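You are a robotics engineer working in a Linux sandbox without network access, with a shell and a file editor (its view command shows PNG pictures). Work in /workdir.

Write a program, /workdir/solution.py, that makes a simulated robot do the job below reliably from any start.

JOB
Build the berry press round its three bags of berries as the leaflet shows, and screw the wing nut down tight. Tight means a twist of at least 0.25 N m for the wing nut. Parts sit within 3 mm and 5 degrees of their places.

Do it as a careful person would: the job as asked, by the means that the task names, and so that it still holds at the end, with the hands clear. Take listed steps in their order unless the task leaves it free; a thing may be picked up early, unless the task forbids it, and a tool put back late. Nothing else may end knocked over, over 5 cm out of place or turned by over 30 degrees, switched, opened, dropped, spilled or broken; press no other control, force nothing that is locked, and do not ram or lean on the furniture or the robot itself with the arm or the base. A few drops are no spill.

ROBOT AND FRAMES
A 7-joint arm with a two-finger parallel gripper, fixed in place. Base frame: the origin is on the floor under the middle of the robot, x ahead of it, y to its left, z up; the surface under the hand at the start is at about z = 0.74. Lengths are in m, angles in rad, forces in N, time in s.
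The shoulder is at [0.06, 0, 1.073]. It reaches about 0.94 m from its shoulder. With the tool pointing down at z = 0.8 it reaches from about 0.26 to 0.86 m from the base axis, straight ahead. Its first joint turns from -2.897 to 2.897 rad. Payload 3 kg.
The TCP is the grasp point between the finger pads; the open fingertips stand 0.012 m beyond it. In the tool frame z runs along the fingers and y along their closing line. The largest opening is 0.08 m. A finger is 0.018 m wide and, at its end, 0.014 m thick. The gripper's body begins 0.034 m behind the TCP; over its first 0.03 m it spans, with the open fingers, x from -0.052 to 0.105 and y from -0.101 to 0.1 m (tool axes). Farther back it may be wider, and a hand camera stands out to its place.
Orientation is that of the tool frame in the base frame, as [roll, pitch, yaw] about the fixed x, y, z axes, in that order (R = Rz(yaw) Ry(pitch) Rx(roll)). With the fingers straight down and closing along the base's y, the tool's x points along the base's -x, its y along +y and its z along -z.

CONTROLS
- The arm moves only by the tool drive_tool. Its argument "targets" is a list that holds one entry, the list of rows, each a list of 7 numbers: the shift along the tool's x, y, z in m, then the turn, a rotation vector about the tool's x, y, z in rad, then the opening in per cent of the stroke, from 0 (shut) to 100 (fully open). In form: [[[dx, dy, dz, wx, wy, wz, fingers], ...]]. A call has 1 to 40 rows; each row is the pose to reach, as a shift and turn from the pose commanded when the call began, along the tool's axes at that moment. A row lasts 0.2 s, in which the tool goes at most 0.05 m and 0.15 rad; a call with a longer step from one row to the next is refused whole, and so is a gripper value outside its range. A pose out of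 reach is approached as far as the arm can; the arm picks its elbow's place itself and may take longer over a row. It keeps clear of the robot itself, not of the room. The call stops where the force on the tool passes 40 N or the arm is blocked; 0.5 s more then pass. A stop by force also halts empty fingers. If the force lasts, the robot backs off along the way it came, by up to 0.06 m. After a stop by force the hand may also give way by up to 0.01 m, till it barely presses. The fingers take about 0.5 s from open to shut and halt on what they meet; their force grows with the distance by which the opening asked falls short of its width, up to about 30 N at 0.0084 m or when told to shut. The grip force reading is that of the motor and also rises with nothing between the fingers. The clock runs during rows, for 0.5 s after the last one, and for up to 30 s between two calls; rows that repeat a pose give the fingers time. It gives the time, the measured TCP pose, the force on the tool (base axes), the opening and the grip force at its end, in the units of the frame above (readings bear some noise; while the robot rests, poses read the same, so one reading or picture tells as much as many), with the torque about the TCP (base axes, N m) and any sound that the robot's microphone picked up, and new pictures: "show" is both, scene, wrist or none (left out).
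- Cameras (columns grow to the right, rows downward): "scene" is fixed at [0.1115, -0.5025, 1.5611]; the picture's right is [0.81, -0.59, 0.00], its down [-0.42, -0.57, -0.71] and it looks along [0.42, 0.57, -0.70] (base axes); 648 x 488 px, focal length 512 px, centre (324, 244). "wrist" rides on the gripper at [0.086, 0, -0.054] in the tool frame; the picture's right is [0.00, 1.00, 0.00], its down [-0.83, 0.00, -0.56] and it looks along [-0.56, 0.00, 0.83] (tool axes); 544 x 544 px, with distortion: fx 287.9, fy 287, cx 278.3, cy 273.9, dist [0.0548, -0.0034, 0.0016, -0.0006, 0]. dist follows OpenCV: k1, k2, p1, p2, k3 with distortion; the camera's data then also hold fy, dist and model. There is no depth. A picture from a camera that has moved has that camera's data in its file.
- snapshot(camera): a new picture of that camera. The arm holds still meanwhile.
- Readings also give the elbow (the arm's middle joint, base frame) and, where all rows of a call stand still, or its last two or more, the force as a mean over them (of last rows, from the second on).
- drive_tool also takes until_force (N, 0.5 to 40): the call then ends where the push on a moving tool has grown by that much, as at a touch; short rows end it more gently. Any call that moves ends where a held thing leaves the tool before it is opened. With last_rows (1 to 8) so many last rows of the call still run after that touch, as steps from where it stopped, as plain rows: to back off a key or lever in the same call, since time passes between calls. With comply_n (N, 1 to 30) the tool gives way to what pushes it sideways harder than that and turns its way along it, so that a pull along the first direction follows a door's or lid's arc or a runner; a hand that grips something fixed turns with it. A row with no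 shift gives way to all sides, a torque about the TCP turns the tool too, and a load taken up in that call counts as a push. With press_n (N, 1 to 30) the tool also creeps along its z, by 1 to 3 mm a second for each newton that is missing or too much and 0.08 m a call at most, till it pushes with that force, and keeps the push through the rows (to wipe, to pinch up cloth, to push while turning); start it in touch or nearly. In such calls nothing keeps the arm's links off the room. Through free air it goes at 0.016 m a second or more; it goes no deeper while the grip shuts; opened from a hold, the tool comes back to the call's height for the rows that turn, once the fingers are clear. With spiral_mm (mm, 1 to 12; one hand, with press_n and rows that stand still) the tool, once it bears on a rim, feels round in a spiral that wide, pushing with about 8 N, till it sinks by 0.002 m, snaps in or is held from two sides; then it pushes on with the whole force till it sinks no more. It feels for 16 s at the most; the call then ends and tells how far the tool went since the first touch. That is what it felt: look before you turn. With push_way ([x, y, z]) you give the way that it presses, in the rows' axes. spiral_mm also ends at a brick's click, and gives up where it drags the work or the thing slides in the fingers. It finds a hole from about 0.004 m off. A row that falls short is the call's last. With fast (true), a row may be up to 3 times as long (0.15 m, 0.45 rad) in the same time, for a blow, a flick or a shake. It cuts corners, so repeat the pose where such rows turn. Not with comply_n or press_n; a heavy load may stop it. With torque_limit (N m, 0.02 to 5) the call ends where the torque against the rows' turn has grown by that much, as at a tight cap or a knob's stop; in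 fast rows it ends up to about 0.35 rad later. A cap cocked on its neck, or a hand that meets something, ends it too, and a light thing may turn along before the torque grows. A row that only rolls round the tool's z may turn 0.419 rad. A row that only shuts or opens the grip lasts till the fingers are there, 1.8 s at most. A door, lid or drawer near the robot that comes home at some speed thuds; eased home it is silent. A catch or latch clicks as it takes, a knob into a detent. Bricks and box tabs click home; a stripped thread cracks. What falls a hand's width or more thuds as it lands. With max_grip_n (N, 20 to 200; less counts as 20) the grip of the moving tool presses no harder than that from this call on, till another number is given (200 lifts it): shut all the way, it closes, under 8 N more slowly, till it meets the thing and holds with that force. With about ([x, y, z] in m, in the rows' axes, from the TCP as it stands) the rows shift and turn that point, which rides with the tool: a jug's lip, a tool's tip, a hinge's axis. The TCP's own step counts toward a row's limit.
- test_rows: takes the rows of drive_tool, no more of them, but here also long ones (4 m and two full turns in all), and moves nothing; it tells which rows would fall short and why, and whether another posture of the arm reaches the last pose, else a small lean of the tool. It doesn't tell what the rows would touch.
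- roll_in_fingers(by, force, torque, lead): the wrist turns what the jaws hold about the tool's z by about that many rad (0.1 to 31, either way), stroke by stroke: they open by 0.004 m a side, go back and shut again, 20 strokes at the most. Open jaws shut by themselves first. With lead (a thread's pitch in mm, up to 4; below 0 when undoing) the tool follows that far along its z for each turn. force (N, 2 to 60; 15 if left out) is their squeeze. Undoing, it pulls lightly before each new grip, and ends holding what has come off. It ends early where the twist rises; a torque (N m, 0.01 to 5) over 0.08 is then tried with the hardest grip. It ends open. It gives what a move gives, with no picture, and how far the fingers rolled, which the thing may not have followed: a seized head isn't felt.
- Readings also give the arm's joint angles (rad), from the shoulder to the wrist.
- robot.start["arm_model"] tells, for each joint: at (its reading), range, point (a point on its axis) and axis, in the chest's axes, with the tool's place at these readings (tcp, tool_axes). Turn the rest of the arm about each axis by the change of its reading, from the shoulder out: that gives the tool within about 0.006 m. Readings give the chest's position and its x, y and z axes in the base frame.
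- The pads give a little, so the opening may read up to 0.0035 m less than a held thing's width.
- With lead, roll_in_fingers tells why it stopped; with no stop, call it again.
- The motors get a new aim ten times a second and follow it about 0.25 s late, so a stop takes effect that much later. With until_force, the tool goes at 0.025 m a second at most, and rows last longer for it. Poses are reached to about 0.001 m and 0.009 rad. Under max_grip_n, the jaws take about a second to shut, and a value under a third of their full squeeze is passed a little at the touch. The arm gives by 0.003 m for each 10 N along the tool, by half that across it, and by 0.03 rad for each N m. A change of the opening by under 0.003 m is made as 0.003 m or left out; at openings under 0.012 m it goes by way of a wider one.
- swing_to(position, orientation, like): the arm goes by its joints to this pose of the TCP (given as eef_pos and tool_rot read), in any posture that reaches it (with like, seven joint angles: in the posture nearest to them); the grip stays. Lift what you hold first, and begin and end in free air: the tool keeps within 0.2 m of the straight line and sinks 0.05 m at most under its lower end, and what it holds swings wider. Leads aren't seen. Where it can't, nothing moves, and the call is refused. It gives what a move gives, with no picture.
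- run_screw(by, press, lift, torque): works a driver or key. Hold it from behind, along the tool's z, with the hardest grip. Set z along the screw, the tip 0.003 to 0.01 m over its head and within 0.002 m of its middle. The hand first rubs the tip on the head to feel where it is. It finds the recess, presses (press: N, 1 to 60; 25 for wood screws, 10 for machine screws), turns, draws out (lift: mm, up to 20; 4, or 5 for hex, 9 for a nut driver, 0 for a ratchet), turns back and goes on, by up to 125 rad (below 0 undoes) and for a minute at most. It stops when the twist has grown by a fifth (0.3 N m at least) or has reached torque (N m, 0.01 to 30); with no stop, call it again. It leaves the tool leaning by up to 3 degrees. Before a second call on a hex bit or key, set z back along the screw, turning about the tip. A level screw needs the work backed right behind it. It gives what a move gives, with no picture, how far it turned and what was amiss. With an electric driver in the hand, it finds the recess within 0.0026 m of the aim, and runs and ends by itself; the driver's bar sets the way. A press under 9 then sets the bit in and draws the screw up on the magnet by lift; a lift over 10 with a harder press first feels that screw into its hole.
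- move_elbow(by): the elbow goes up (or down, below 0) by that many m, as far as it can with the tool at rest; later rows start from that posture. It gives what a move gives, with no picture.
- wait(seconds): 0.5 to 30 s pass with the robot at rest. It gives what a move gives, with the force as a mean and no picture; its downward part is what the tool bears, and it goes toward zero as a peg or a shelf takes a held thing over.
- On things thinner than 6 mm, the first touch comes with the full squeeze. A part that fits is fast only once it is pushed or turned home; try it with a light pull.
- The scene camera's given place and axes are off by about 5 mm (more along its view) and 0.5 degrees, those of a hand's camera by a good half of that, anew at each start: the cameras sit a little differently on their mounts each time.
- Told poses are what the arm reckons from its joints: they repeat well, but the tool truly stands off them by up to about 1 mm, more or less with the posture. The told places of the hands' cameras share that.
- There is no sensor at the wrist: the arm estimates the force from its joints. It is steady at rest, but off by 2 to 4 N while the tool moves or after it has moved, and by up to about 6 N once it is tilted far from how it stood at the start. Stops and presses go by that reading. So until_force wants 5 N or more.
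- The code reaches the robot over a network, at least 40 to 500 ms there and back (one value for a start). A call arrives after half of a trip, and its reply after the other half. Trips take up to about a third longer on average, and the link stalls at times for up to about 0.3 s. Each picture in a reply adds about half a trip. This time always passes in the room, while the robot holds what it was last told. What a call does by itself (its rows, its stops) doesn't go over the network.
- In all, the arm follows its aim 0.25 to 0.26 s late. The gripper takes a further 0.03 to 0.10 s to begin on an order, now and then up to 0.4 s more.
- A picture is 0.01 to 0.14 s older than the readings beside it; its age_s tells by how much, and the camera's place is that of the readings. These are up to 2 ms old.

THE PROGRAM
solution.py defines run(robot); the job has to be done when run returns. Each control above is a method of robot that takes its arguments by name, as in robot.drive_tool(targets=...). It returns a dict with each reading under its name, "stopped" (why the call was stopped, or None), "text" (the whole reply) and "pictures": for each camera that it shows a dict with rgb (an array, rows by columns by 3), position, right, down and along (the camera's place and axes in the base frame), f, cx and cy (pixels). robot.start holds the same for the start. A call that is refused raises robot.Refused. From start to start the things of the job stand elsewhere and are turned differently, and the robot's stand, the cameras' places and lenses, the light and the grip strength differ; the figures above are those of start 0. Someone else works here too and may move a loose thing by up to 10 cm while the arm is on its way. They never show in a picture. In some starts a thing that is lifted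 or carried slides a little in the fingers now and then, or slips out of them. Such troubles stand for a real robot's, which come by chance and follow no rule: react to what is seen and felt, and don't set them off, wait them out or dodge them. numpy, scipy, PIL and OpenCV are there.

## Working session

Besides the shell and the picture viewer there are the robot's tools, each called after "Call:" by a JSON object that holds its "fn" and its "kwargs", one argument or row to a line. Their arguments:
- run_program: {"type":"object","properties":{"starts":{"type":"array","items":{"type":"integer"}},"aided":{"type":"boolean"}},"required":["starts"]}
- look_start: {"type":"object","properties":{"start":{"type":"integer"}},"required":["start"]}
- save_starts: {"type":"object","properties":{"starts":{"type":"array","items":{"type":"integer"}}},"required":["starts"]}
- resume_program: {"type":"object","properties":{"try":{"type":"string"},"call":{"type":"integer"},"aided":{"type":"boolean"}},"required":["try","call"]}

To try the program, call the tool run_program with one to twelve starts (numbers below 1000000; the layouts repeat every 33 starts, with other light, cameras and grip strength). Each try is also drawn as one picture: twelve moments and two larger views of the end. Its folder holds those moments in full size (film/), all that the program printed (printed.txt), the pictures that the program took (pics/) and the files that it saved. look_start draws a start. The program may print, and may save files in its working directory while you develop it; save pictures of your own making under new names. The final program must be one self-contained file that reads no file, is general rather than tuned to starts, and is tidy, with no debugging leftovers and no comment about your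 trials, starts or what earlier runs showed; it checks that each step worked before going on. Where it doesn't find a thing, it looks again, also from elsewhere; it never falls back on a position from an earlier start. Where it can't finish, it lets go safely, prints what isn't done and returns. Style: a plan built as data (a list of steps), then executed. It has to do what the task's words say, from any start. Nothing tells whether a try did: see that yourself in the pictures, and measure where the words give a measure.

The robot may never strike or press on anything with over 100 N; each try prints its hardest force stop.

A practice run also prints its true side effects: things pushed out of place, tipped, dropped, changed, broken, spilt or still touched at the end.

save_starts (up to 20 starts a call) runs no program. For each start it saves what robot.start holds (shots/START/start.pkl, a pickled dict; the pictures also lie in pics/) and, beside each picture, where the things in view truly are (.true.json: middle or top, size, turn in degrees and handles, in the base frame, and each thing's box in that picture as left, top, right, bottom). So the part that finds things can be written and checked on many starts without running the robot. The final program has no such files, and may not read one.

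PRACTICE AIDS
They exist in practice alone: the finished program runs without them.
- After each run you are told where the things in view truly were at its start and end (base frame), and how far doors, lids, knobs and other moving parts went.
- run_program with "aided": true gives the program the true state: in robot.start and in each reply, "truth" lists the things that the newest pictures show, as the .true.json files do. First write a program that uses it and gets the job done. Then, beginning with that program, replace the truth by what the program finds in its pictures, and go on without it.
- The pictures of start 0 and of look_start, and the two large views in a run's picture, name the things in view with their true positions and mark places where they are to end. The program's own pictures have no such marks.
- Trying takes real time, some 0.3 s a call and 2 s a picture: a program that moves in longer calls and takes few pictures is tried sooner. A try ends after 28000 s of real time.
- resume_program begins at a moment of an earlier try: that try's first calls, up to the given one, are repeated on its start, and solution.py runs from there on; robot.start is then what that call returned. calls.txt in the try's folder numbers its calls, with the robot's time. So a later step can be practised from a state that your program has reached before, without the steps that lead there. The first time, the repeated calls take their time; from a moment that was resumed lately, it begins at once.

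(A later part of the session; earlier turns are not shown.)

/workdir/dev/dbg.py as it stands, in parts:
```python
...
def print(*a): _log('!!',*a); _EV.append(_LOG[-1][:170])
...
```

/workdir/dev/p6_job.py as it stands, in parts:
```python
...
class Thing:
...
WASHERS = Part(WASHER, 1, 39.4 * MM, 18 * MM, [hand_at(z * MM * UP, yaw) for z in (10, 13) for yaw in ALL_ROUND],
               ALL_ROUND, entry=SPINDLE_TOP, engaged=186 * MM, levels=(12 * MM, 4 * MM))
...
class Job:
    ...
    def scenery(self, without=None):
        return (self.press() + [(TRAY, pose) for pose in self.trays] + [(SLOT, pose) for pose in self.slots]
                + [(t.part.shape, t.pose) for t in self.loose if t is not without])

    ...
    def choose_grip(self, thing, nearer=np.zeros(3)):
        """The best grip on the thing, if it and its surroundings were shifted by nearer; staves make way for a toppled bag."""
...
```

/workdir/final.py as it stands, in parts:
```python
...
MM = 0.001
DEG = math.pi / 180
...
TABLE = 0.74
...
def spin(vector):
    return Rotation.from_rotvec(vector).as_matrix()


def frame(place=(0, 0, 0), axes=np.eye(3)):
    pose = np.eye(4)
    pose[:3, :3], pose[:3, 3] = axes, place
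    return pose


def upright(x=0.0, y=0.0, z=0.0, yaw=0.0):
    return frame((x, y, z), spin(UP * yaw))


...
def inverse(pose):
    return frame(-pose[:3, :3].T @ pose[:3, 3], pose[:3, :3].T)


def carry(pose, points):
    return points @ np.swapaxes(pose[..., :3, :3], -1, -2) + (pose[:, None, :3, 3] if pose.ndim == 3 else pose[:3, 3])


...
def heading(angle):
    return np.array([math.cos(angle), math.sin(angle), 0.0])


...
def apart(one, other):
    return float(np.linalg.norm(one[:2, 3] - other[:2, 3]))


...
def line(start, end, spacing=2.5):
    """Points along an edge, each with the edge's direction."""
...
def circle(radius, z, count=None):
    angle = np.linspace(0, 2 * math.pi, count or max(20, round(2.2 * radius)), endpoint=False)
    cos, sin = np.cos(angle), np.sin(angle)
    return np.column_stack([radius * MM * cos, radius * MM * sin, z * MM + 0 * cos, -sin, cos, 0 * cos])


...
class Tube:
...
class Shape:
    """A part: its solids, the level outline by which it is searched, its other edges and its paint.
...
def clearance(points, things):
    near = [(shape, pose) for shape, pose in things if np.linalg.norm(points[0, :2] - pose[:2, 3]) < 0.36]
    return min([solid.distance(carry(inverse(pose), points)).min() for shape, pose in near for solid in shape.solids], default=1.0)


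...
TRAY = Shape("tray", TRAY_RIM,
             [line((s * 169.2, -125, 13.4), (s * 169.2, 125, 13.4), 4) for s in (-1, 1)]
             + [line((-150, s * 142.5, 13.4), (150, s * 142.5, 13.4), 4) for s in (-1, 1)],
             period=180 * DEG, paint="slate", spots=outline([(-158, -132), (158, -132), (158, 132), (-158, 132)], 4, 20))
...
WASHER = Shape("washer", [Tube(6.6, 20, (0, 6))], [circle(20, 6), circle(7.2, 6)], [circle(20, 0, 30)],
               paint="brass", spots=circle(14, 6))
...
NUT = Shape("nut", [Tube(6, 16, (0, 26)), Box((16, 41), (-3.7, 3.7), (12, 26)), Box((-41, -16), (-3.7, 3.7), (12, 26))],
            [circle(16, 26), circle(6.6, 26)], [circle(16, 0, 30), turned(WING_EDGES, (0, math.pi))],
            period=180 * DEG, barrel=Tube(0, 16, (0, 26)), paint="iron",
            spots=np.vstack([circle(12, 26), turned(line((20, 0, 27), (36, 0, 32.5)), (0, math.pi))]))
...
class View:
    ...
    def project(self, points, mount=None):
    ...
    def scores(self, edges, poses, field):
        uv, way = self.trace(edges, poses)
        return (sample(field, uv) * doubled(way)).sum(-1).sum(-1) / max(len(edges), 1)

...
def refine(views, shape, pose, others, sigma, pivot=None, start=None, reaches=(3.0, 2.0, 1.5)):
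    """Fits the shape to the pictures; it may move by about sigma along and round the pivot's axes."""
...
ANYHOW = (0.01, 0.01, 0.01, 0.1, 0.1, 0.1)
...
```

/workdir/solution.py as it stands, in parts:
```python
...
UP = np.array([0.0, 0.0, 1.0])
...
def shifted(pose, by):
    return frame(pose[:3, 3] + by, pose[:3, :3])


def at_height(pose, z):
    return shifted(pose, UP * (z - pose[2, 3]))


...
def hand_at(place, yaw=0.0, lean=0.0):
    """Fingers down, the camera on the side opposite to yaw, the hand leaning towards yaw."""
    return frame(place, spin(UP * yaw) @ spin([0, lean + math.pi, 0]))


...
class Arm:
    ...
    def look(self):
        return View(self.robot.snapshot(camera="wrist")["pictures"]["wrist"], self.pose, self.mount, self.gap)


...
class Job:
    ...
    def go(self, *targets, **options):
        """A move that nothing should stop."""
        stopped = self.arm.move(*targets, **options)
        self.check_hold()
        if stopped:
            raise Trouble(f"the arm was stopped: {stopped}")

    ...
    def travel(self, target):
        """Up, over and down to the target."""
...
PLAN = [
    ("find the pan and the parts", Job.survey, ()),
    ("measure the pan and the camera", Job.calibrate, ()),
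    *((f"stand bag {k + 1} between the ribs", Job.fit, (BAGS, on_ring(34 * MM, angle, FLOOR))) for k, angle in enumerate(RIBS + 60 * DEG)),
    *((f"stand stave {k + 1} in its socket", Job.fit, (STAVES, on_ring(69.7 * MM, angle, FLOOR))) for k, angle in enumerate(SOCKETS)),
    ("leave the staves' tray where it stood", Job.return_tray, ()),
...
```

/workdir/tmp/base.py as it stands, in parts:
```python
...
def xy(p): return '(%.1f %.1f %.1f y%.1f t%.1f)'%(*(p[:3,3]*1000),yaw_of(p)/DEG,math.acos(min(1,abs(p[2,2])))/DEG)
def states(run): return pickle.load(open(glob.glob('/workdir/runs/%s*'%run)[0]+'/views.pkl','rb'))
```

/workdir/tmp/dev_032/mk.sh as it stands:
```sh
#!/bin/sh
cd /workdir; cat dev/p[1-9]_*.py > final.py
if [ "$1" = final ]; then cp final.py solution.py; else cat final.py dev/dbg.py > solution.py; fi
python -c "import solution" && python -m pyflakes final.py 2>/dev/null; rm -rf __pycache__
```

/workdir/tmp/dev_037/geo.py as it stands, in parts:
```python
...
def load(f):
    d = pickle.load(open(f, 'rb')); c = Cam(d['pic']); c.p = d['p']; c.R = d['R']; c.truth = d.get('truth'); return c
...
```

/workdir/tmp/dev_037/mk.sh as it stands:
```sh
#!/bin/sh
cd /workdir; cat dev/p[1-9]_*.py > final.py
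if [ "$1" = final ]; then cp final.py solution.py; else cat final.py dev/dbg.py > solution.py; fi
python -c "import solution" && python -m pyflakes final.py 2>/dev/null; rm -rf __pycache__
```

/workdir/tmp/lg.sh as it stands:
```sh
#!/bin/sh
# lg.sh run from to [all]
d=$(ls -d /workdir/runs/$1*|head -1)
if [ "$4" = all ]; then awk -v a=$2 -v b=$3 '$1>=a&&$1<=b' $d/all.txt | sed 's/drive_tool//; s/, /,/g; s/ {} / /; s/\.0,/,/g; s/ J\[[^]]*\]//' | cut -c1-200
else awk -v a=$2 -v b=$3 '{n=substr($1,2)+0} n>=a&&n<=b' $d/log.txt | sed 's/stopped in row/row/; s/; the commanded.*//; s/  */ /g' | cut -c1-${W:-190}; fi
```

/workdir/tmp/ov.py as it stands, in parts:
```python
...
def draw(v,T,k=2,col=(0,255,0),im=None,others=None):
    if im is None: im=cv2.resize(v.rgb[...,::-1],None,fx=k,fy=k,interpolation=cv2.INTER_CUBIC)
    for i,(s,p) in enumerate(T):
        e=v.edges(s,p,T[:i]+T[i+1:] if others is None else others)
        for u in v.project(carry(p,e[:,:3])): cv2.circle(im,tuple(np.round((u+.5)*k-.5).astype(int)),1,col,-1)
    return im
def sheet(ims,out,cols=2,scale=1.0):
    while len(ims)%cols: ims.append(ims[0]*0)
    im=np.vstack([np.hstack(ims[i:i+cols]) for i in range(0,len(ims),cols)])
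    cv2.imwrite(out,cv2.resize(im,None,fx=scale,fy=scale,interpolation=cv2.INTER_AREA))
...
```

View /workdir/tmp/o.png

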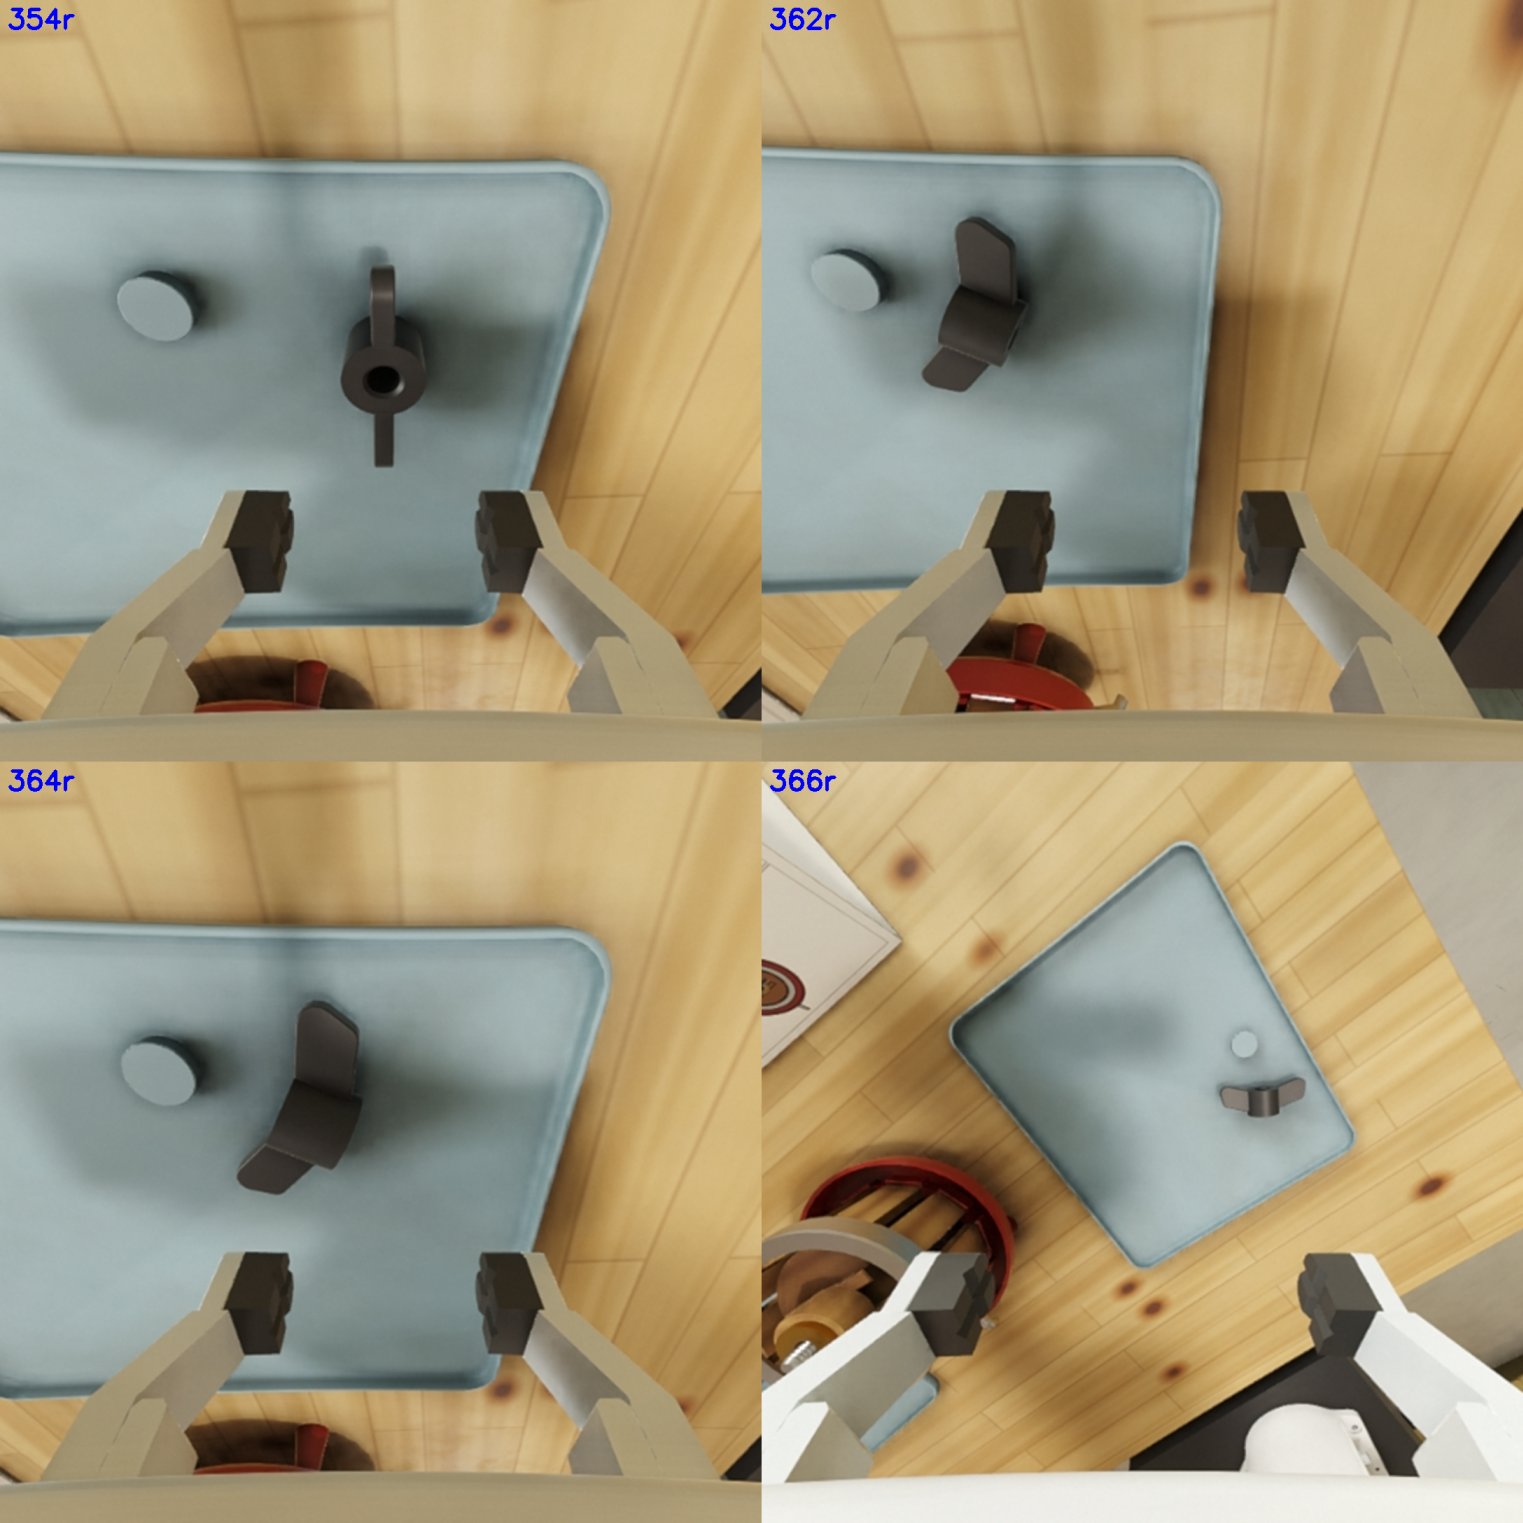

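```bash
cd /workdir; cat dev/p1_geo.py; cat dev/dbg.py; cat dev/res.py; ls runs/040_start136; cat tmp/base.py
```

```text
"""Builds the berry press round its three bags and screws the wing nut down.

Everything is found with the wrist camera by matching edge models of the parts.
Poses are 4 x 4 matrices in the base frame; a part's origin is the middle of its underside.
"""
import itertools
import math
from dataclasses import dataclass

import cv2
import numpy as np
from scipy.spatial.transform import Rotation

MM = 0.001
DEG = math.pi / 180
UP = np.array([0.0, 0.0, 1.0])
TABLE = 0.74


# ---------------------------------------------------------------- poses

def spin(vector):
    return Rotation.from_rotvec(vector).as_matrix()


def frame(place=(0, 0, 0), axes=np.eye(3)):
    pose = np.eye(4)
    pose[:3, :3], pose[:3, 3] = axes, place
    return pose


def upright(x=0.0, y=0.0, z=0.0, yaw=0.0):
    return frame((x, y, z), spin(UP * yaw))


def step_of(six):
    """Poses for shifts and rotation vectors, one or many."""
    six = np.asarray(six, float)
    pose = np.tile(np.eye(4), six.shape[:-1] + (1, 1))
    pose[..., :3, :3], pose[..., :3, 3] = spin(six[..., 3:]), six[..., :3]
    return pose


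def inverse(pose):
    return frame(-pose[:3, :3].T @ pose[:3, 3], pose[:3, :3].T)


def carry(pose, points):
    return points @ np.swapaxes(pose[..., :3, :3], -1, -2) + (pose[:, None, :3, 3] if pose.ndim == 3 else pose[:3, 3])


def shifted(pose, by):
    return frame(pose[:3, 3] + by, pose[:3, :3])


def at_height(pose, z):
    return shifted(pose, UP * (z - pose[2, 3]))


def yaw_of(pose):
    return math.atan2(pose[1, 0], pose[0, 0])


def heading(angle):
    return np.array([math.cos(angle), math.sin(angle), 0.0])


def wrapped(angle, period=2 * math.pi):
    return (angle + period / 2) % period - period / 2


def apart(one, other):
    return float(np.linalg.norm(one[:2, 3] - other[:2, 3]))


def tilt_of(pose):
    return math.acos(min(1.0, pose[2, 2]))


def turned_like(pose, other, period):
    """The pose, turned about its axis as near to the other as its symmetry allows."""
    turn = yaw_of(inverse(pose) @ other)
    return pose @ upright(yaw=turn - (wrapped(turn, period) if period else 0.0))


def hand_at(place, yaw=0.0, lean=0.0):
    """Fingers down, the camera on the side opposite to yaw, the hand leaning towards yaw."""
    return frame(place, spin(UP * yaw) @ spin([0, lean + math.pi, 0]))


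def grid(*axes):
    return np.stack(np.meshgrid(*axes, indexing="ij"), -1).reshape(-1, len(axes))


def span(half, step):
    return np.arange(-round(half / step), round(half / step) + 1) * step




# ======== development only
import pickle as _pk, traceback as _tb, time as _tm
_RESUME=None
_STOP=None
_ALL=[]; _LOG=[]; _N=[0]; _JOB=[None]
def _xy(p): return '(%.1f %.1f %.1f y%.1f t%.1f)'%(*(p[:3,3]*1000),yaw_of(p)/DEG,math.acos(min(1,abs(p[2,2])))/DEG)
def _log(*a):
    j=_JOB[0]; _LOG.append('[%d %.0fs] '%(_N[0],j.arm.reading['clock'] if j else 0)+' '.join(str(x) for x in a))
class _Rob:
    def __init__(s,r): s.r=r; s.start=r.start; s.Refused=r.Refused
    def __getattr__(s,k):
        f=getattr(s.r,k)
        def g(**kw):
            o=f(**kw); _N[0]+=1
            snd=[l for l in o['text'].split('\n') if 'sound' in l or 'hear' in l]
            if o['stopped'] or snd or k not in('drive_tool','snapshot'): _log('  stop',{a:b for a,b in kw.items() if a!='targets'},o.get('eef_pos'),'F',o.get('wrist_force'),'T',o.get('wrist_torque'),'gap',o.get('finger_gap'),(o['stopped'] or '')[:220].replace('the force on the tool changed by as much as was asked','touch'),snd or '')
            s.truth=o.get('truth')
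            if k!='snapshot':
                a=_JOB[0].arm.aim if _JOB[0] else None; r=kw.get('targets',[[[0]*7]])[0]
                _ALL.append('%d %.1f %s n%d last%s %s -> %s rpy%s F%s T%s gap %.4f J%s %s'%(_N[0],o['clock'],k,len(r),np.round(np.array(r[-1])*[1000,1000,1000,1/DEG,1/DEG,1/DEG,1],1).tolist(),{a:b for a,b in kw.items() if a!='targets'},np.round(np.array(o['eef_pos'])*1000,1).tolist(),np.round([wrapped(o['tool_rot'][0]-math.pi)/DEG,o['tool_rot'][1]/DEG,wrapped(o['tool_rot'][2]-math.pi)/DEG],1).tolist(),o['wrist_force'],o['wrist_torque'],o['finger_gap'],np.round(o['joint angles'],2).tolist(),(o['stopped'] or '')[:60]+(' SHORT' if 'out of reach' in o['text'] else '')))
            return o
        return g
_V=[]
_X=FALLEN+(LAID_OUT,TOPPLED)
def _nm(p): return p.shape.name+(str(_X.index(p)) if p in _X else '')
_look=Arm.look
def _look2(s):
    v=_look(s); j=_JOB[0]; v.n=_N[0]
    T=lambda L:[(_nm(t.part),t.pose.copy()) for t in L]
    _V.append(dict(n=_N[0],hand=v.hand,mount=v.mount,gap=s.gap,pan=j.pan,table=TABLE,trays=list(j.trays),more=dict(slots=list(j.slots),dropped_at=j.dropped_at),loose=T(j.loose),built=T(j.built),held=T([j.held] if j.held else []),truth=s.robot.truth))
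    return v
Arm.look=_look2
_track=track
def track(view,shape,pose,others,offsets,sigma,pivot=None):
    p,s=_track(view,shape,pose,others,offsets,sigma,pivot)
    pv=frame(pose[:3,3]) if pivot is None else pivot; d=inverse(pv)@p@inverse(pose)@pv
    _log('  track',shape.name,'held' if pivot is not None else '','%.2f'%s,'n',len(view.edges(shape,p,others)),np.round(d[:3,3]*1000,1),np.round(Rotation.from_matrix(d[:3,:3]).as_rotvec()/DEG,1))
    return p,s
def _wrap(name,after):
    f=getattr(Job,name)
    def g(s,*a,**k):
        r=f(s,*a,**k); after(s,r,*a); return r
    setattr(Job,name,g)
_wrap('take_stock',lambda s,r,*a:_log('stock',r,'pan',_xy(s.pan),'trays',[_xy(t) for t in s.trays],[_nm(t.part)+'(%.0f %.0f %.0f)'%tuple(t.pose[:3,3]*1000) for t in s.loose]))
_tri=triangulate
def triangulate(views,shape,pose,others):
    s,p=_tri(views,shape,pose,others); _log('  tri',shape.name,'%.2f'%s,_xy(p)); return s,p
_wrap('close_look',lambda s,r,t,h:_log('  close',r,t.part.shape.name,_xy(t.pose),'hand',_xy(s.arm.pose)))
_ann=anneal
def anneal(views,shape,pose,others):
    s,p=_ann(views,shape,pose,others); _log('  anneal','%.2f'%s,_xy(pose),'->',_xy(p)); return s,p
_wrap('ring_score',lambda s,r,b:_log('  ring %.2f'%r,_xy(b)))
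_wrap('look_down_on',lambda s,r,t:_log('  down',r,_nm(t.part),_xy(t.pose)))
_wrap('set_down',lambda s,r:_log('stood',_xy(s.loose[-1].pose)))
_wrap('slide_tray',lambda s,r,t,d:_log('slide',_xy(t),d))
_wrap('find_tray',lambda s,r,t:_log('tray',_xy(r)))
_wrap('find_pan',lambda s,r:_log('!find_pan',_xy(s.pan)))
_wrap('tap_home',lambda s,r,t:_log('tap',r,_xy(t)))
_wrap('holds_twist',lambda s,r:_log('twist',r,s.arm.reading['wrist_torque']))
_wrap('insert',lambda s,r,*a:_log('  in',_xy(inverse(s.pan@r)@s.arm.pose@s.held.pose),'F',s.arm.reading['wrist_force']))
_wrap('watch_held',lambda s,r,v:_log('  held',_xy(s.held.pose)))
_co=carry_out
_print=print
_EV=[]
def print(*a): _log('!!',*a); _EV.append(_LOG[-1][:170])
def carry_out(job,name,action,args):
    _JOB[0]=job; _log('STEP',name); r=_co(job,name,action,args)
    if action is Job.calibrate: _log('mount',np.round(job.arm.mount[:3,3]*1000,1),'pan',_xy(job.pan))
    return r
_run=run
def run(robot):
    t=_tm.process_time()
    try:
        rob=_Rob(robot)
        if _RESUME:
            st,step,call=_pk.loads(_RESUME); _N[0]=call
            rob.start={**rob.wait(seconds=0.5),'pictures':rob.snapshot(camera='wrist')['pictures']}
            while not PLAN[0][0].startswith(step): PLAN.pop(0)
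            init=Job.__init__
            def init2(j,r):
                init(j,r); P={_nm(p):p for p in PARTS+_X}; T=lambda L:[Thing(P[n],p) for n,p in L]
                j.arm.mount,j.pan,_,j.trays,j.loose,j.built=st['mount'],st['pan'],st['table'],st['trays'],T(st['loose']),T(st['built'])
                j.held=(T(st['held'])+[None])[0]; j.arm.opening=0.0 if j.held else j.arm.gap
                for k,v in st.get('more',{}).items(): setattr(j,k,v)
            Job.__init__=init2
        while _STOP and any(p[0].startswith(_STOP) for p in PLAN): PLAN.pop()
        _run(rob)
    except Exception: _EV.append(_tb.format_exc()[-700:]); _log(_tb.format_exc())
    open('all.txt','w').write('\n'.join(_ALL)+'\n'); open('log.txt','w').write('\n'.join(_LOG)+'\n'); _pk.dump(_V,open('views.pkl','wb'))
    _print('\n'.join(_EV[-6:])); _print('cpu %.0f'%(_tm.process_time()-t))
# usage: res.py run view_n step_prefix  -> solution.py resumes with the state saved at that view
import sys,pickle,glob,subprocess
subprocess.run(['/workdir/dev/mk.sh'])
d=glob.glob('/workdir/runs/%s*'%sys.argv[1])[0]; n=int(sys.argv[2])
V=pickle.load(open(d+'/views.pkl','rb')); st=[v for v in V if v['n']<=n][-1]; st.pop('truth',None)
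s=open('/workdir/solution.py').read().replace('_RESUME=None','_RESUME=%r'%pickle.dumps((st,sys.argv[3],n)))
open('/workdir/solution.py','w').write(s); print(d,'state of view',st['n'],'held',[h[0] for h in st['held']],'built',len(st['built']),'loose',len(st['loose']))
all.txt
calls.txt
film
film.png
log.txt
pics
printed.txt
solution.py
views.pkl
exec(open('/workdir/tmp/ov.py').read().split("if __name__")[0])
def xy(p): return '(%.1f %.1f %.1f y%.1f t%.1f)'%(*(p[:3,3]*1000),yaw_of(p)/DEG,math.acos(min(1,abs(p[2,2])))/DEG)
def states(run): return pickle.load(open(glob.glob('/workdir/runs/%s*'%run)[0]+'/views.pkl','rb'))
```

```bash
cd /workdir; export OMP_NUM_THREADS=1; cat > tmp/n1.py <<'E'
exec(open('/workdir/tmp/base.py').read())
run='040_start136'
S=states(run); ns=[s['n'] for s in S if s['n']>=360]; print(ns[:20])
vs=[load(run,n)[0] for n in (362,364,366)]
# rough: brute force over lying poses
best=[]
rng=np.random.default_rng(0)
def lying(x,y,yaw,roll,z=0.744): return upright(x,y,z+0.016,yaw)@frame((0,0,0),spin([math.pi/2,0,0]))@upright(0,0,-0.013,roll)
for x in np.arange(.46,.53,.003):
  for y in np.arange(-.27,-.20,.003):
    P=np.array([lying(x,y,yaw*DEG,r*DEG) for yaw in range(0,360,6) for r in (-17,17)])
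    sc=sum(v.scores(NUT.edges,P,v.soft) for v in vs[:2]); i=sc.argmax(); best.append((sc[i],P[i]))
best.sort(key=lambda b:-b[0]); p=best[0][1]; print(best[0][0],p)
p,s=refine(vs[:2],NUT,p,[],ANYHOW); print(s,np.round(p,4))
pickle.dump(p,open('tmp/nutpose.pkl','wb'))
ims=[]
for v in vs[:2]:
    for T in ([],[(NUT,p)]):
        k=6; im=draw(v,T,k); c=(v.project(carry(p,np.array([[0,0,.015]])))[0]*k).astype(int)
        ims.append(im[c[1]-480:c[1]+480,c[0]-380:c[0]+380])
sheet(ims,'tmp/o.png',4,0.6)
E
python tmp/n1.py
```

```text
[362, 364, 366, 368, 370, 372, 374, 376, 378, 380, 382, 384, 386, 388, 390, 392, 394, 396, 398, 400]
0.9225005978681022 [[ 4.78152378e-01 -1.46185852e-01  8.66025404e-01  4.84741670e-01]
 [ 8.28184212e-01 -2.53201324e-01 -5.00000000e-01 -2.27500000e-01]
 [ 2.92371705e-01  9.56304756e-01  2.22044605e-16  7.60000000e-01]
 [ 0.00000000e+00  0.00000000e+00  0.00000000e+00  1.00000000e+00]]
0.6908101177640383 [[ 0.5117 -0.0387  0.8583  0.4839]
 [ 0.8577 -0.0351 -0.513  -0.2272]
 [ 0.05    0.9986  0.0152  0.7586]
 [ 0.      0.      0.      1.    ]]
```

View /workdir/tmp/o.png

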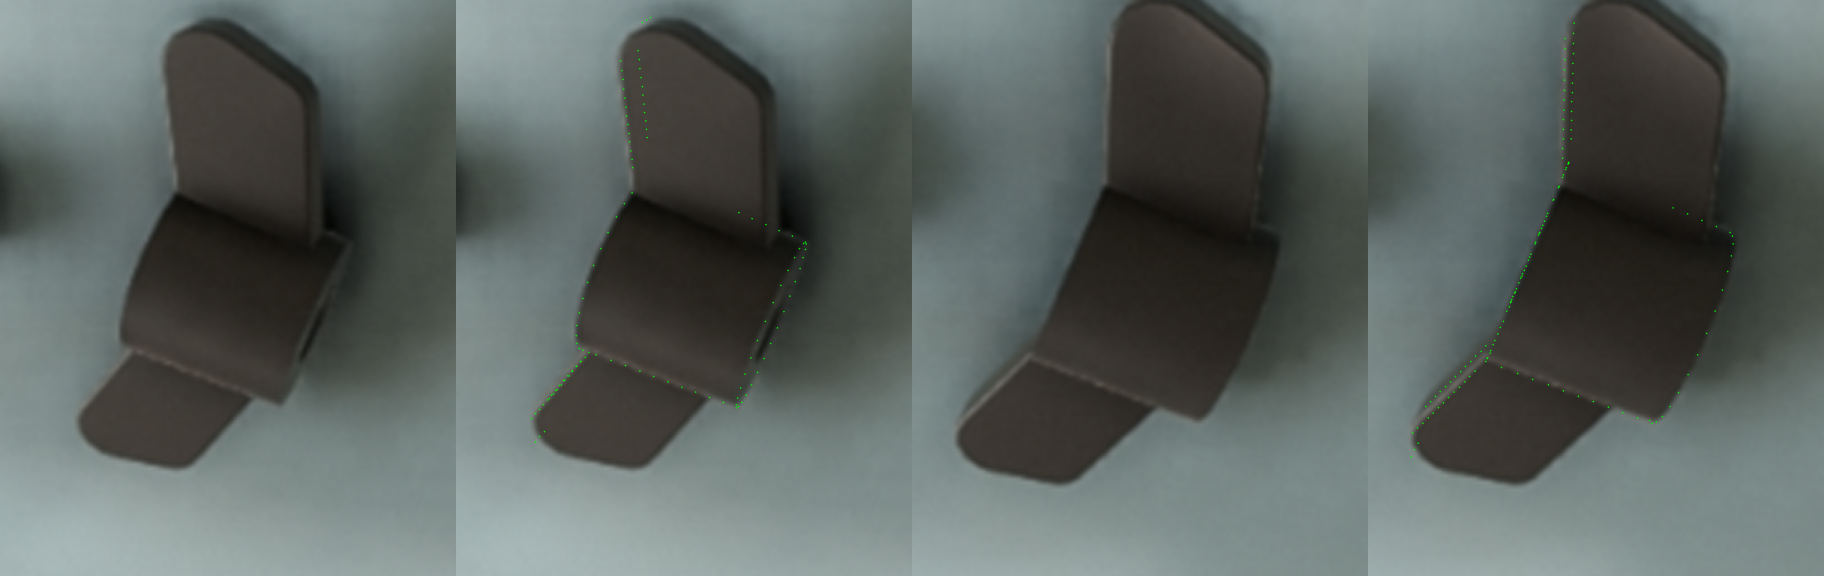

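```bash
cd /workdir; export OMP_NUM_THREADS=1; cat > tmp/n2.py <<'E'
exec(open('/workdir/tmp/base.py').read())
run='040_start136'
p=pickle.load(open('tmp/nutpose.pkl','rb'))
ims=[]
for n in (362,364,366):
    v=load(run,n)[0]
    X,Z=np.meshgrid(np.arange(-50,50,.1),np.arange(42,-6,-.1))
    uv=v.project(carry(p,np.dstack([X,0*X+3.7,Z]).reshape(-1,3)*MM)).reshape(X.shape+(2,)).astype(np.float32)
    im=cv2.remap(v.rgb[...,::-1].copy(),uv,None,cv2.INTER_CUBIC); im=np.clip(im*1.5,0,255).astype(np.uint8)
    for x in range(-50,50,10): cv2.line(im,((x+50)*10,0),((x+50)*10,480),(0,255,0),1)
    for z in range(0,42,10): cv2.line(im,(0,(42-z)*10),(1000,(42-z)*10),(0,255,0),1)
    ims.append(im)
sheet(ims,'tmp/o.png',1,0.8)
E
python tmp/n2.py; python - <<'E'
import pickle,numpy as np
V=pickle.load(open('/workdir/runs/040_start136/views.pkl','rb'))
E
grep -n "nut" runs/040_start136/printed.txt | head; sed -n 360,368p runs/040_start136/calls.txt | cut -c1-150
```

```text
1:[454 1021s] !! start the wing nut on the spindle: no nut is to be seen
2:[476 1097s] !! start the wing nut on the spindle: no nut is to be seen
3:[498 1172s] !! start the wing nut on the spindle: no nut is to be seen
4:[520 1246s] !! start the wing nut on the spindle: no nut is to be seen
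5:[544 1321s] !! start the wing nut on the spindle: no nut is to be seen
6:[545 1344s] !! Not done: start the wing nut on the spindle; screw the wing nut down tight; leave the other tray where it stood
360 730.8 s drive_tool
361 733.5 s drive_tool
362 733.7 s snapshot
363 736.1 s drive_tool
364 736.4 s snapshot
365 740.9 s drive_tool
366 741.2 s snapshot
367 744.8 s drive_tool
368 745.1 s snapshot
```

View /workdir/tmp/o.png

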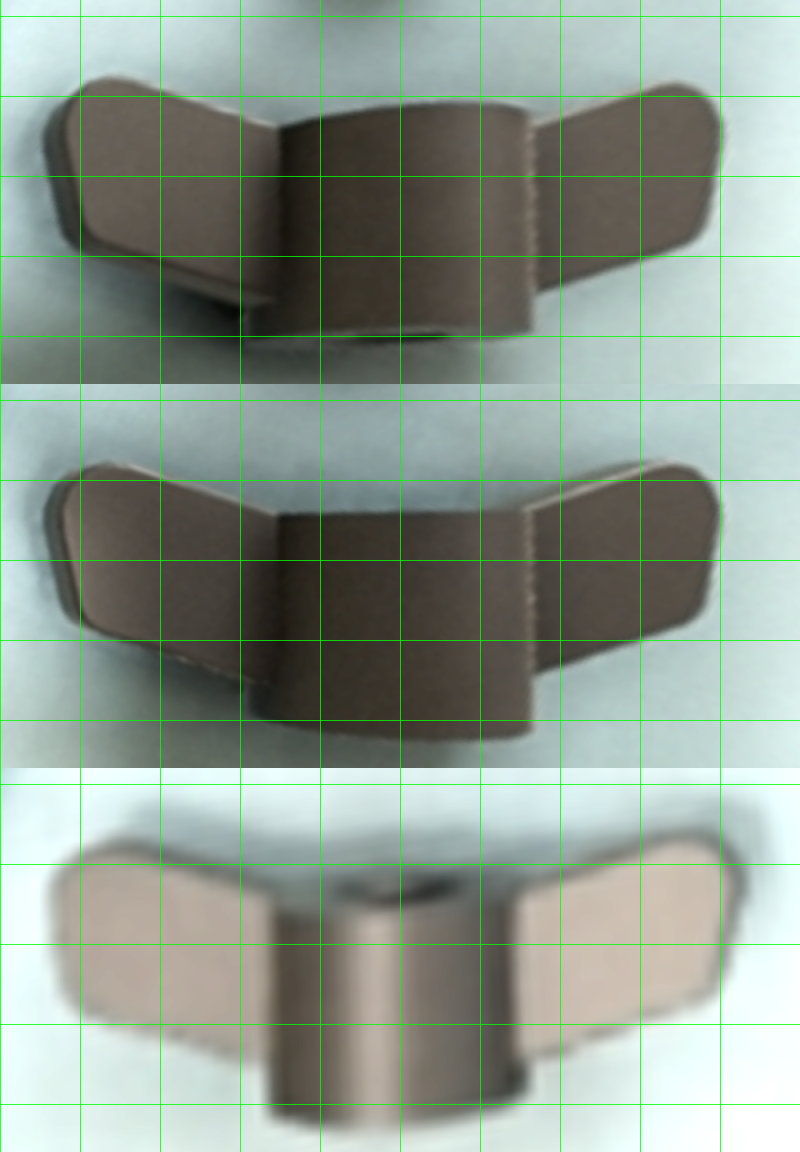

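```bash
cd /workdir; export OMP_NUM_THREADS=1; python dev/res.py 040_start136 364 'start the wing'; python - <<'E'
import pickle,numpy as np
p=pickle.load(open('/workdir/tmp/nutpose.pkl','rb'))
open('/workdir/solution.py','a').write('''
def _exp(job):
    p=np.array(%r); arm=job.arm
    a=p[:3,2]*[1,1,0]; a/=np.linalg.norm(a)
    P0=at_height(p,0.744)[:3,3]
    yaw=math.atan2(a[1],a[0])+math.pi/2
    arm.opening=0.08
    def hand(al,back=0.0):
        q=P0+(26*MM*math.cos(al)-27*MM*math.sin(al)+back)*a+(26*MM*math.sin(al)+27*MM*math.cos(al))*UP
        return hand_at(q-0.04*a+0.012*UP,yaw)
    job.travel(shifted(hand(0,6*MM),0.03*UP))
    job.go(hand(0,6*MM),step=0.01); arm.look()
    for al in range(0,56,8):
        job.go(hand(al*DEG),step=2*MM,rest=0); 
        if al in (16,32,48): arm.look()
    job.go(shifted(arm.aim,0.05*UP),step=0.02); arm.look()
PLAN[:]=[("start the wing",_exp,())]
'''%p.tolist())
E
```

```text
/workdir/runs/040_start136 state of view 364 held [] built 17 loose 1
```

Call:
{"fn": "resume_program", "kwargs": {
  "try": "040_start136",
  "call": 364
}}

```text
start 136: the program ran to its end; ended at 759 s after 18 calls; force stops 0; side effects: none; picture: runs/041_start136/film.png
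truly, at the start (base frame, m): berry press pan middle [0.585, 0.15, 0.837], turned -97.0 degrees; muslin berry bag middle [0.688, 0.556, 0.783], turned -85.0 degrees; muslin berry bag middle [0.695, 0.466, 0.783], turned -85.0 degrees; muslin berry bag middle [0.702, 0.376, 0.783], turned -85.0 degrees; press stave middle [0.508, 0.551, 0.801], turned -85.0 degrees; press stave middle [0.512, 0.501, 0.801], turned -85.0 degrees; press stave middle [0.516, 0.452, 0.801], turned -85.0 degrees; press stave middle [0.52, 0.402, 0.801], turned -85.0 degrees; press stave middle [0.524, 0.352, 0.801], turned -85.0 degrees; press stave middle [0.593, 0.558, 0.801], turned -85.0 degrees; press stave middle [0.597, 0.508, 0.801], turned -85.0 degrees; press stave middle [0.601, 0.458, 0.801], turned -85.0 degrees; press stave middle [0.605, 0.408, 0.801], turned -85.0 degrees; press stave middle [0.609, 0.359, 0.801], turned -85.0 degrees; basket hoop middle [0.638, -0.118, 0.754], turned -94.0 degrees; pressing board middle [0.48, -0.09, 0.758], turned -94.0 degrees
truly, at the end (base frame, m): berry press pan middle [0.585, 0.15, 0.837], turned -97.0 degrees; muslin berry bag middle [0.58, 0.121, 0.815], turned -112.0 degrees; muslin berry bag middle [0.635, 0.144, 0.815], turned 113.0 degrees; muslin berry bag middle [0.587, 0.18, 0.815], turned 38.0 degrees; press stave middle [0.629, 0.212, 0.833], turned -115.0 degrees; press stave middle [0.652, 0.101, 0.833], turned -43.0 degrees; press stave middle [0.571, 0.085, 0.833], turned -115.0 degrees; press stave middle [0.539, 0.114, 0.833], turned -152.0 degrees; press stave middle [0.531, 0.157, 0.833], turned -7.0 degrees; press stave middle [0.551, 0.194, 0.834], turned -43.0 degrees; press stave middle [0.587, 0.217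, 0.833], turned -79.0 degrees; press stave middle [0.661, 0.182, 0.833], turned -151.0 degrees; press stave middle [0.67, 0.14, 0.833], turned -6.0 degrees; press stave middle [0.614, 0.08, 0.833], turned -79.0 degrees; basket hoop middle [0.601, 0.148, 0.884], turned -91.0 degrees; pressing board middle [0.601, 0.149, 0.868], turned -97.0 degrees
[382 759s] !! The press is built and the wing nut is tight.
cpu 1
```

```bash
cd /workdir; export OMP_NUM_THREADS=1; python -c "
import pickle;print([v['n'] for v in pickle.load(open('runs/041_start136/views.pkl','rb'))])"; tmp/lg.sh 041 360 400 all; python - <<'E'
import pickle,os
ns=[v['n'] for v in pickle.load(open('/workdir/runs/041_start136/views.pkl','rb'))]
os.system('python tmp/ov.py 041 tmp/o.png '+' '.join('%dr'%n for n in ns))
E
```

```text
[369, 373, 376, 379, 381]
365 737.9 wait n1 last[0,0,0,0,0,0,0.0] {'seconds': 0.5} -> [467.1,-227.3,838.1] rpy[0,0,85.9] F[1.4,1.6,0.8] T[-0.14,0.25,-0.01] gap 0.0484 
367 741.3  n11 last[-4.9,-9.6,25.1,-0,0,26.7,100.0] -> [476.8,-222.9,812.6] rpy[0.1,-0.1,59.2] F[0.5,0.6,1.9] T[-0.25,0.15,0.16] gap 0.0800 
368 742.9  n4 last[0,-0.1,29.9,-0,-0,0,100.0] -> [477,-223.3,782.2] rpy[0.1,-0.1,59.2] F[0.8,2.2,0.8] T[-0.54,0.07,0.01] gap 0.0800 
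370 744.9  n3 last[-0,6,0,-0,-0,-0,100.0] -> [472.5,-219.6,782.4] rpy[0.2,-0.1,59.3] F[1.8,1.6,-1.7] T[-0.35,0.23,0.03] gap 0.0800 
371 746.2  n3 last[0,4,-3.4,0,0,0,100.0] -> [469.2,-218.3,786.3] rpy[0.2,-0.1,59.3] F[1.5,0.1,-1.3] T[-0.23,0.11,-0.12] gap 0.0800 
372 747.6  n3 last[0,4.4,-2.8,-0,-0,-0,100.0] -> [465.1,-216.2,788.6] rpy[0.2,-0.1,59.2] F[2.5,0.7,0.0] T[-0.23,0.35,-0.1] gap 0.0800 
374 749.5  n3 last[-0,4.8,-2.1,-0,0,-0,100.0] -> [460.7,-213.5,791.4] rpy[0.2,-0.1,59.3] F[2.3,-0.1,-1.1] T[-0.17,0.18,-0.11] gap 0.0800 
375 750.9  n3 last[0,5,-1.4,0,0,0,100.0] -> [457.1,-210.9,792.8] rpy[0.2,-0.1,59.2] F[2.1,0.8,-1.0] T[-0.33,0.28,-0.04] gap 0.0800 
377 752.8  n3 last[-0,5.2,-0.7,0,0,0,100.0] -> [452.6,-208.1,793.6] rpy[0.2,-0.1,59.2] F[2.6,0.6,-1.0] T[-0.12,0.29,0.05] gap 0.0800 
378 754.2  n3 last[0,5.2,0,0,0,0,100.0] -> [447.8,-205.5,793.6] rpy[0.2,-0.1,59.3] F[0.3,0.7,-1.1] T[-0.19,-0.09,-0.1] gap 0.0800 
380 756.3  n4 last[-0,0,-50,0,0,0,100.0] -> [447.2,-205.6,842.9] rpy[0.1,-0.1,59.3] F[0.9,0.6,-2.2] T[-0.06,0.16,-0.01] gap 0.0800 
382 758.8  n6 last[-0,0,-196.6,0,0,0,100.0] -> [447.3,-205.4,1039.8] rpy[0.2,-0.1,59.2] F[0.2,-0.6,0.5] T[-0.25,0.21,0.04] gap 0.0800 
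```

View /workdir/tmp/o.png

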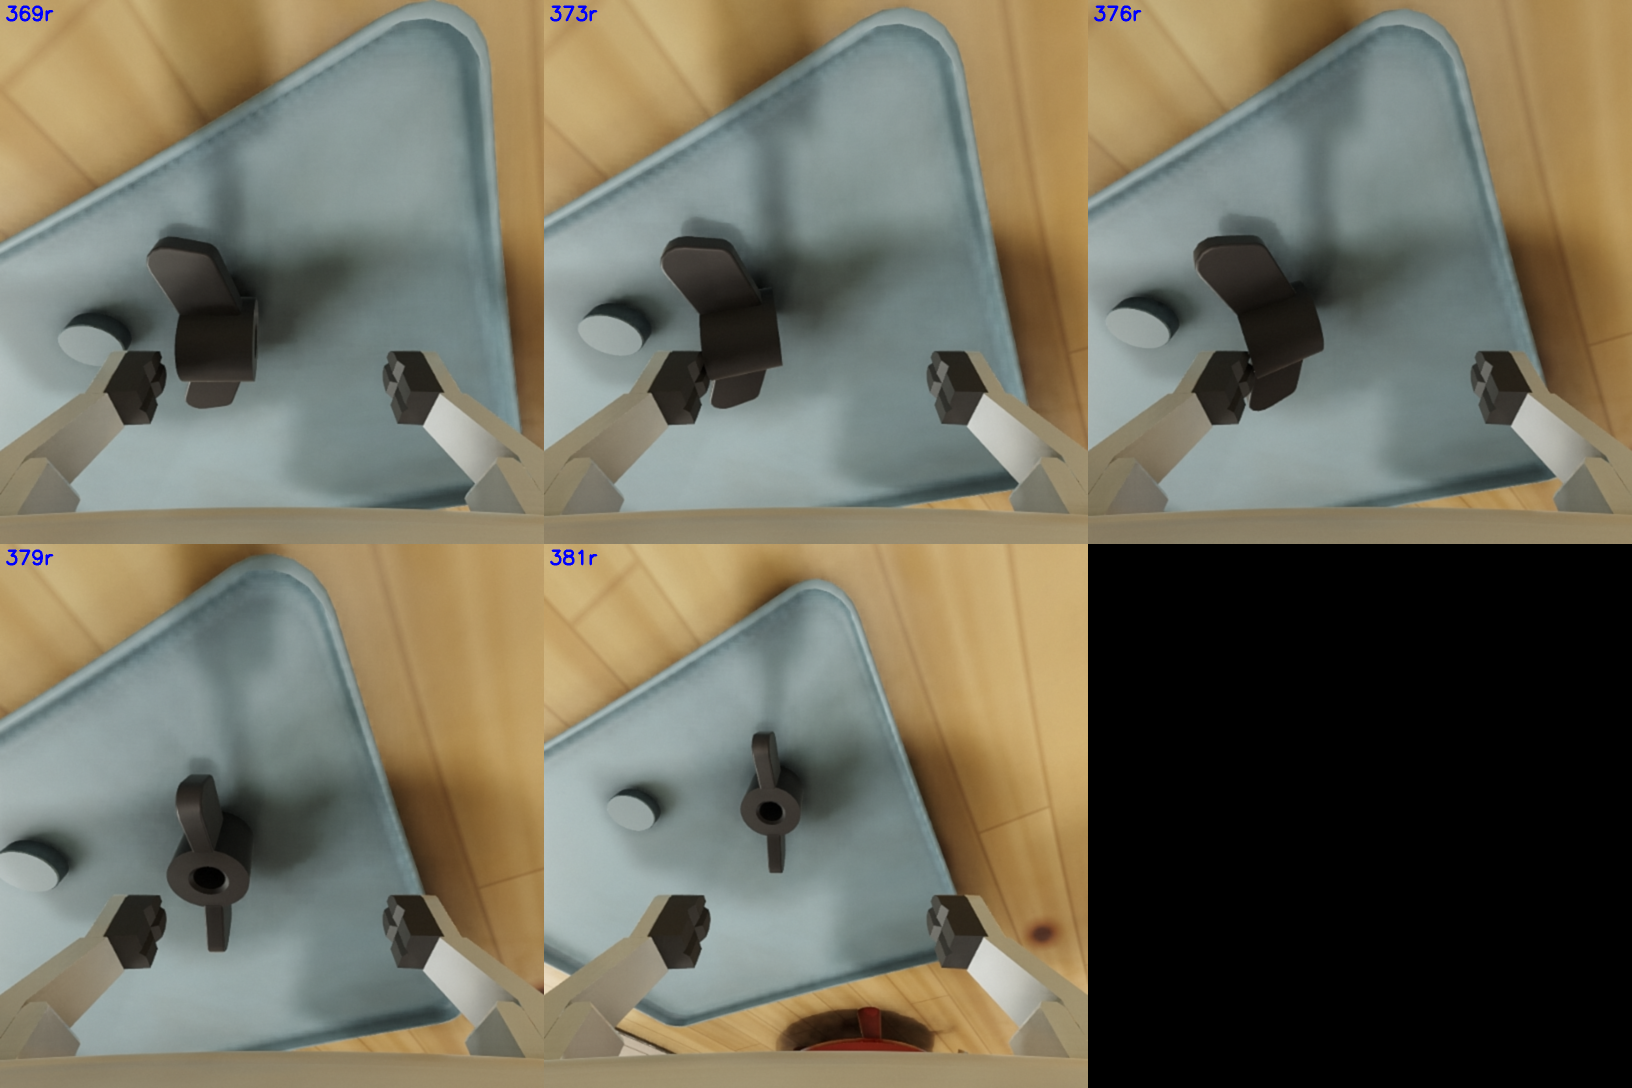

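```bash
cd /workdir; export OMP_NUM_THREADS=1; cat > tmp/w1.py <<'E'
exec(open('/workdir/tmp/base.py').read())
import collections
# washer / nut / block places in the tray frame over the runs
for d in sorted(glob.glob('runs/040*')+glob.glob('runs/037*')):
    S=pickle.load(open(d+'/views.pkl','rb'))
    st=[s for s in S if s['loose']][0]
    o=[]
    for n,p in st['loose']:
        if n in('washer','nut','block'):
            t=min(st['trays'],key=lambda t:apart(t,p)); q=inverse(t)@p; o.append('%s %.0f %.0f'%(n,q[0,3]*1e3,q[1,3]*1e3))
    print(d[-8:],sorted(o),xy(t))
PED=Shape('p',[Tube(0,12,(0,8))],[circle(12,8)])
class A: aim=hand_at((0.5,-0.2,0.9),0)
j=Job.__new__(Job); j.arm=A; j.pan=None; j.built=[]; j.slots=[]; j.loose=[]
tray=upright(.555,-.145,TABLE); j.trays=[tray]
ped=tray@upright(-0.01,-0.095,0.004)
j.scenery=lambda w=None:[(TRAY,tray),(PED,ped),(NUT,tray@upright(-0.095,-0.08,0.004,1.5))]
for slack in (18,10,7):
    WASHERS.slack=slack*MM
    for d in (13,17,22,28,32,36,44):
        row=''
        for a in range(0,360,10):
            h=heading(a*DEG)
            if d<31.5:
                t=math.atan2(8,d+20-12) if d>12 else .4
                t=math.atan2(8,d+20*math.cos(t)-12)
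                p=ped@frame(d*MM*h+20*MM*math.sin(t)*UP,spin(np.cross(UP,h)*t))
            else: p=ped@frame(d*MM*h)
            if clearance(carry(p,WASHER.hull),j.scenery()[::2])<0 or (inverse(tray)@p)[1,3]<-.118: row+=' '; continue
            row+='.' if j.choose_grip(Thing(WASHERS,p)) is not None else 'X'
        print(slack,d,row)
E
python tmp/w1.py
```

```text
start113 ['block 76 -95', 'nut -96 -78', 'washer -10 -98'] (572.0 -204.7 740.0 y10.0 t0.0)
start114 ['nut -95 -79', 'washer -8 -98'] (684.3 -283.0 740.0 y-2.9 t0.0)
start115 ['block 74 -96', 'nut -96 -79', 'washer -12 -103'] (584.9 -290.4 740.0 y1.9 t0.0)
start116 ['block 78 -90', 'nut -91 -73', 'washer -7 -93'] (558.4 -150.3 740.0 y-1.0 t0.0)
start117 ['block 76 -91', 'nut -91 -73', 'washer -9 -95'] (565.0 -188.3 740.0 y6.7 t0.0)
start118 ['block 77 -92', 'nut -93 -75', 'washer -8 -95'] (550.9 -139.1 740.0 y-1.9 t0.0)
start119 ['block 76 -92', 'nut -92 -75', 'washer -8 -95'] (564.1 -129.6 740.0 y6.4 t0.0)
start120 ['block 76 -91', 'nut -92 -74', 'washer -9 -96'] (555.0 -195.5 740.0 y-12.9 t0.0)
start121 ['block 77 -95', 'nut -94 -79', 'washer -8 -98'] (671.8 -247.7 740.0 y-4.0 t0.0)
start122 ['block 73 -92', 'nut -95 -73', 'washer -12 -95'] (576.4 -182.9 740.0 y9.0 t0.0)
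start123 ['block 74 -89', 'nut -93 -73', 'washer -9 -92'] (573.6 -80.4 740.0 y-5.0 t0.0)
start124 ['block 71 -100', 'nut -100 -83', 'washer -14 -103'] (584.5 -112.3 740.0 y3.6 t0.0)
start125 ['block 76 -90', 'nut -94 -75', 'washer -10 -96'] (588.0 -198.6 740.0 y3.0 t0.0)
start126 ['block 76 -92', 'nut -94 -75', 'washer -9 -98'] (608.5 -246.5 740.0 y-5.7 t0.0)
start127 ['block 76 -92', 'nut -95 -75', 'washer -9 -95'] (635.7 -175.4 740.0 y-4.8 t0.0)
start128 ['block 76 -89', 'nut -95 -72', 'washer -10 -94'] (581.3 -215.9 740.0 y-5.6 t0.0)
start129 ['block 74 -92', 'nut -96 -75', 'washer -12 -97'] (584.6 -229.7 740.0 y-2.2 t0.0)
start130 ['block 74 -93', 'nut -93 -74', 'washer -10 -94'] (554.8 -143.7 740.0 y3.8 t0.0)
start131 ['block 77 -92', 'nut -94 -76', 'washer -9 -96'] (555.6 -165.9 740.0 y-3.1 t0.0)
start132 ['block 74 -90', 'nut -94 -74', 'washer -10 -95'] (630.2 -241.5 740.0 y-0.9 t0.0)
start133 ['block 74 -89', 'nut -93 -73', 'washer -10 -93'] (585.5 -150.4 740.0 y1.7 t0.0)
start134 ['block 76 -94', 'nut -96 -78', 'washer -10 -98'] (573.6 -134.4 740.0 y-9.2 t0.0)
start135 ['block 73 -91', 'nut -96 -73', 'washer -11 -94'] (565.4 -74.2 740.0 y-2.7 t0.0)
start136 ['block 77 -92', 'nut -91 -76', 'washer -7 -96'] (570.7 -157.4 740.0 y-4.2 t0.0)
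18 13 X.................XXXXX.........XXXX
18 17 X.................XXXXX.........XXXX
18 22 X.................XXXXXX.......XXXXX
18 28 X.................XXXXXX       XXXXX
18 32 .......................         ....
18 36 ......................           ...
18 44 ....................X.           ...
10 13 ....................X.............X.
10 17 ....................XXX.........XXX.
10 22 ....................XX...........XX.
10 28 ...................X.XXX       XXX.X
10 32 .......................         ....
10 36 ......................           ...
10 44 ....................X.           ...
7 13 ....................................
7 17 ....................................
7 22 ....................................
7 28 ....................XXXX       XXXX.
7 32 .......................         ....
7 36 ......................           ...
7 44 ......................           ...
```

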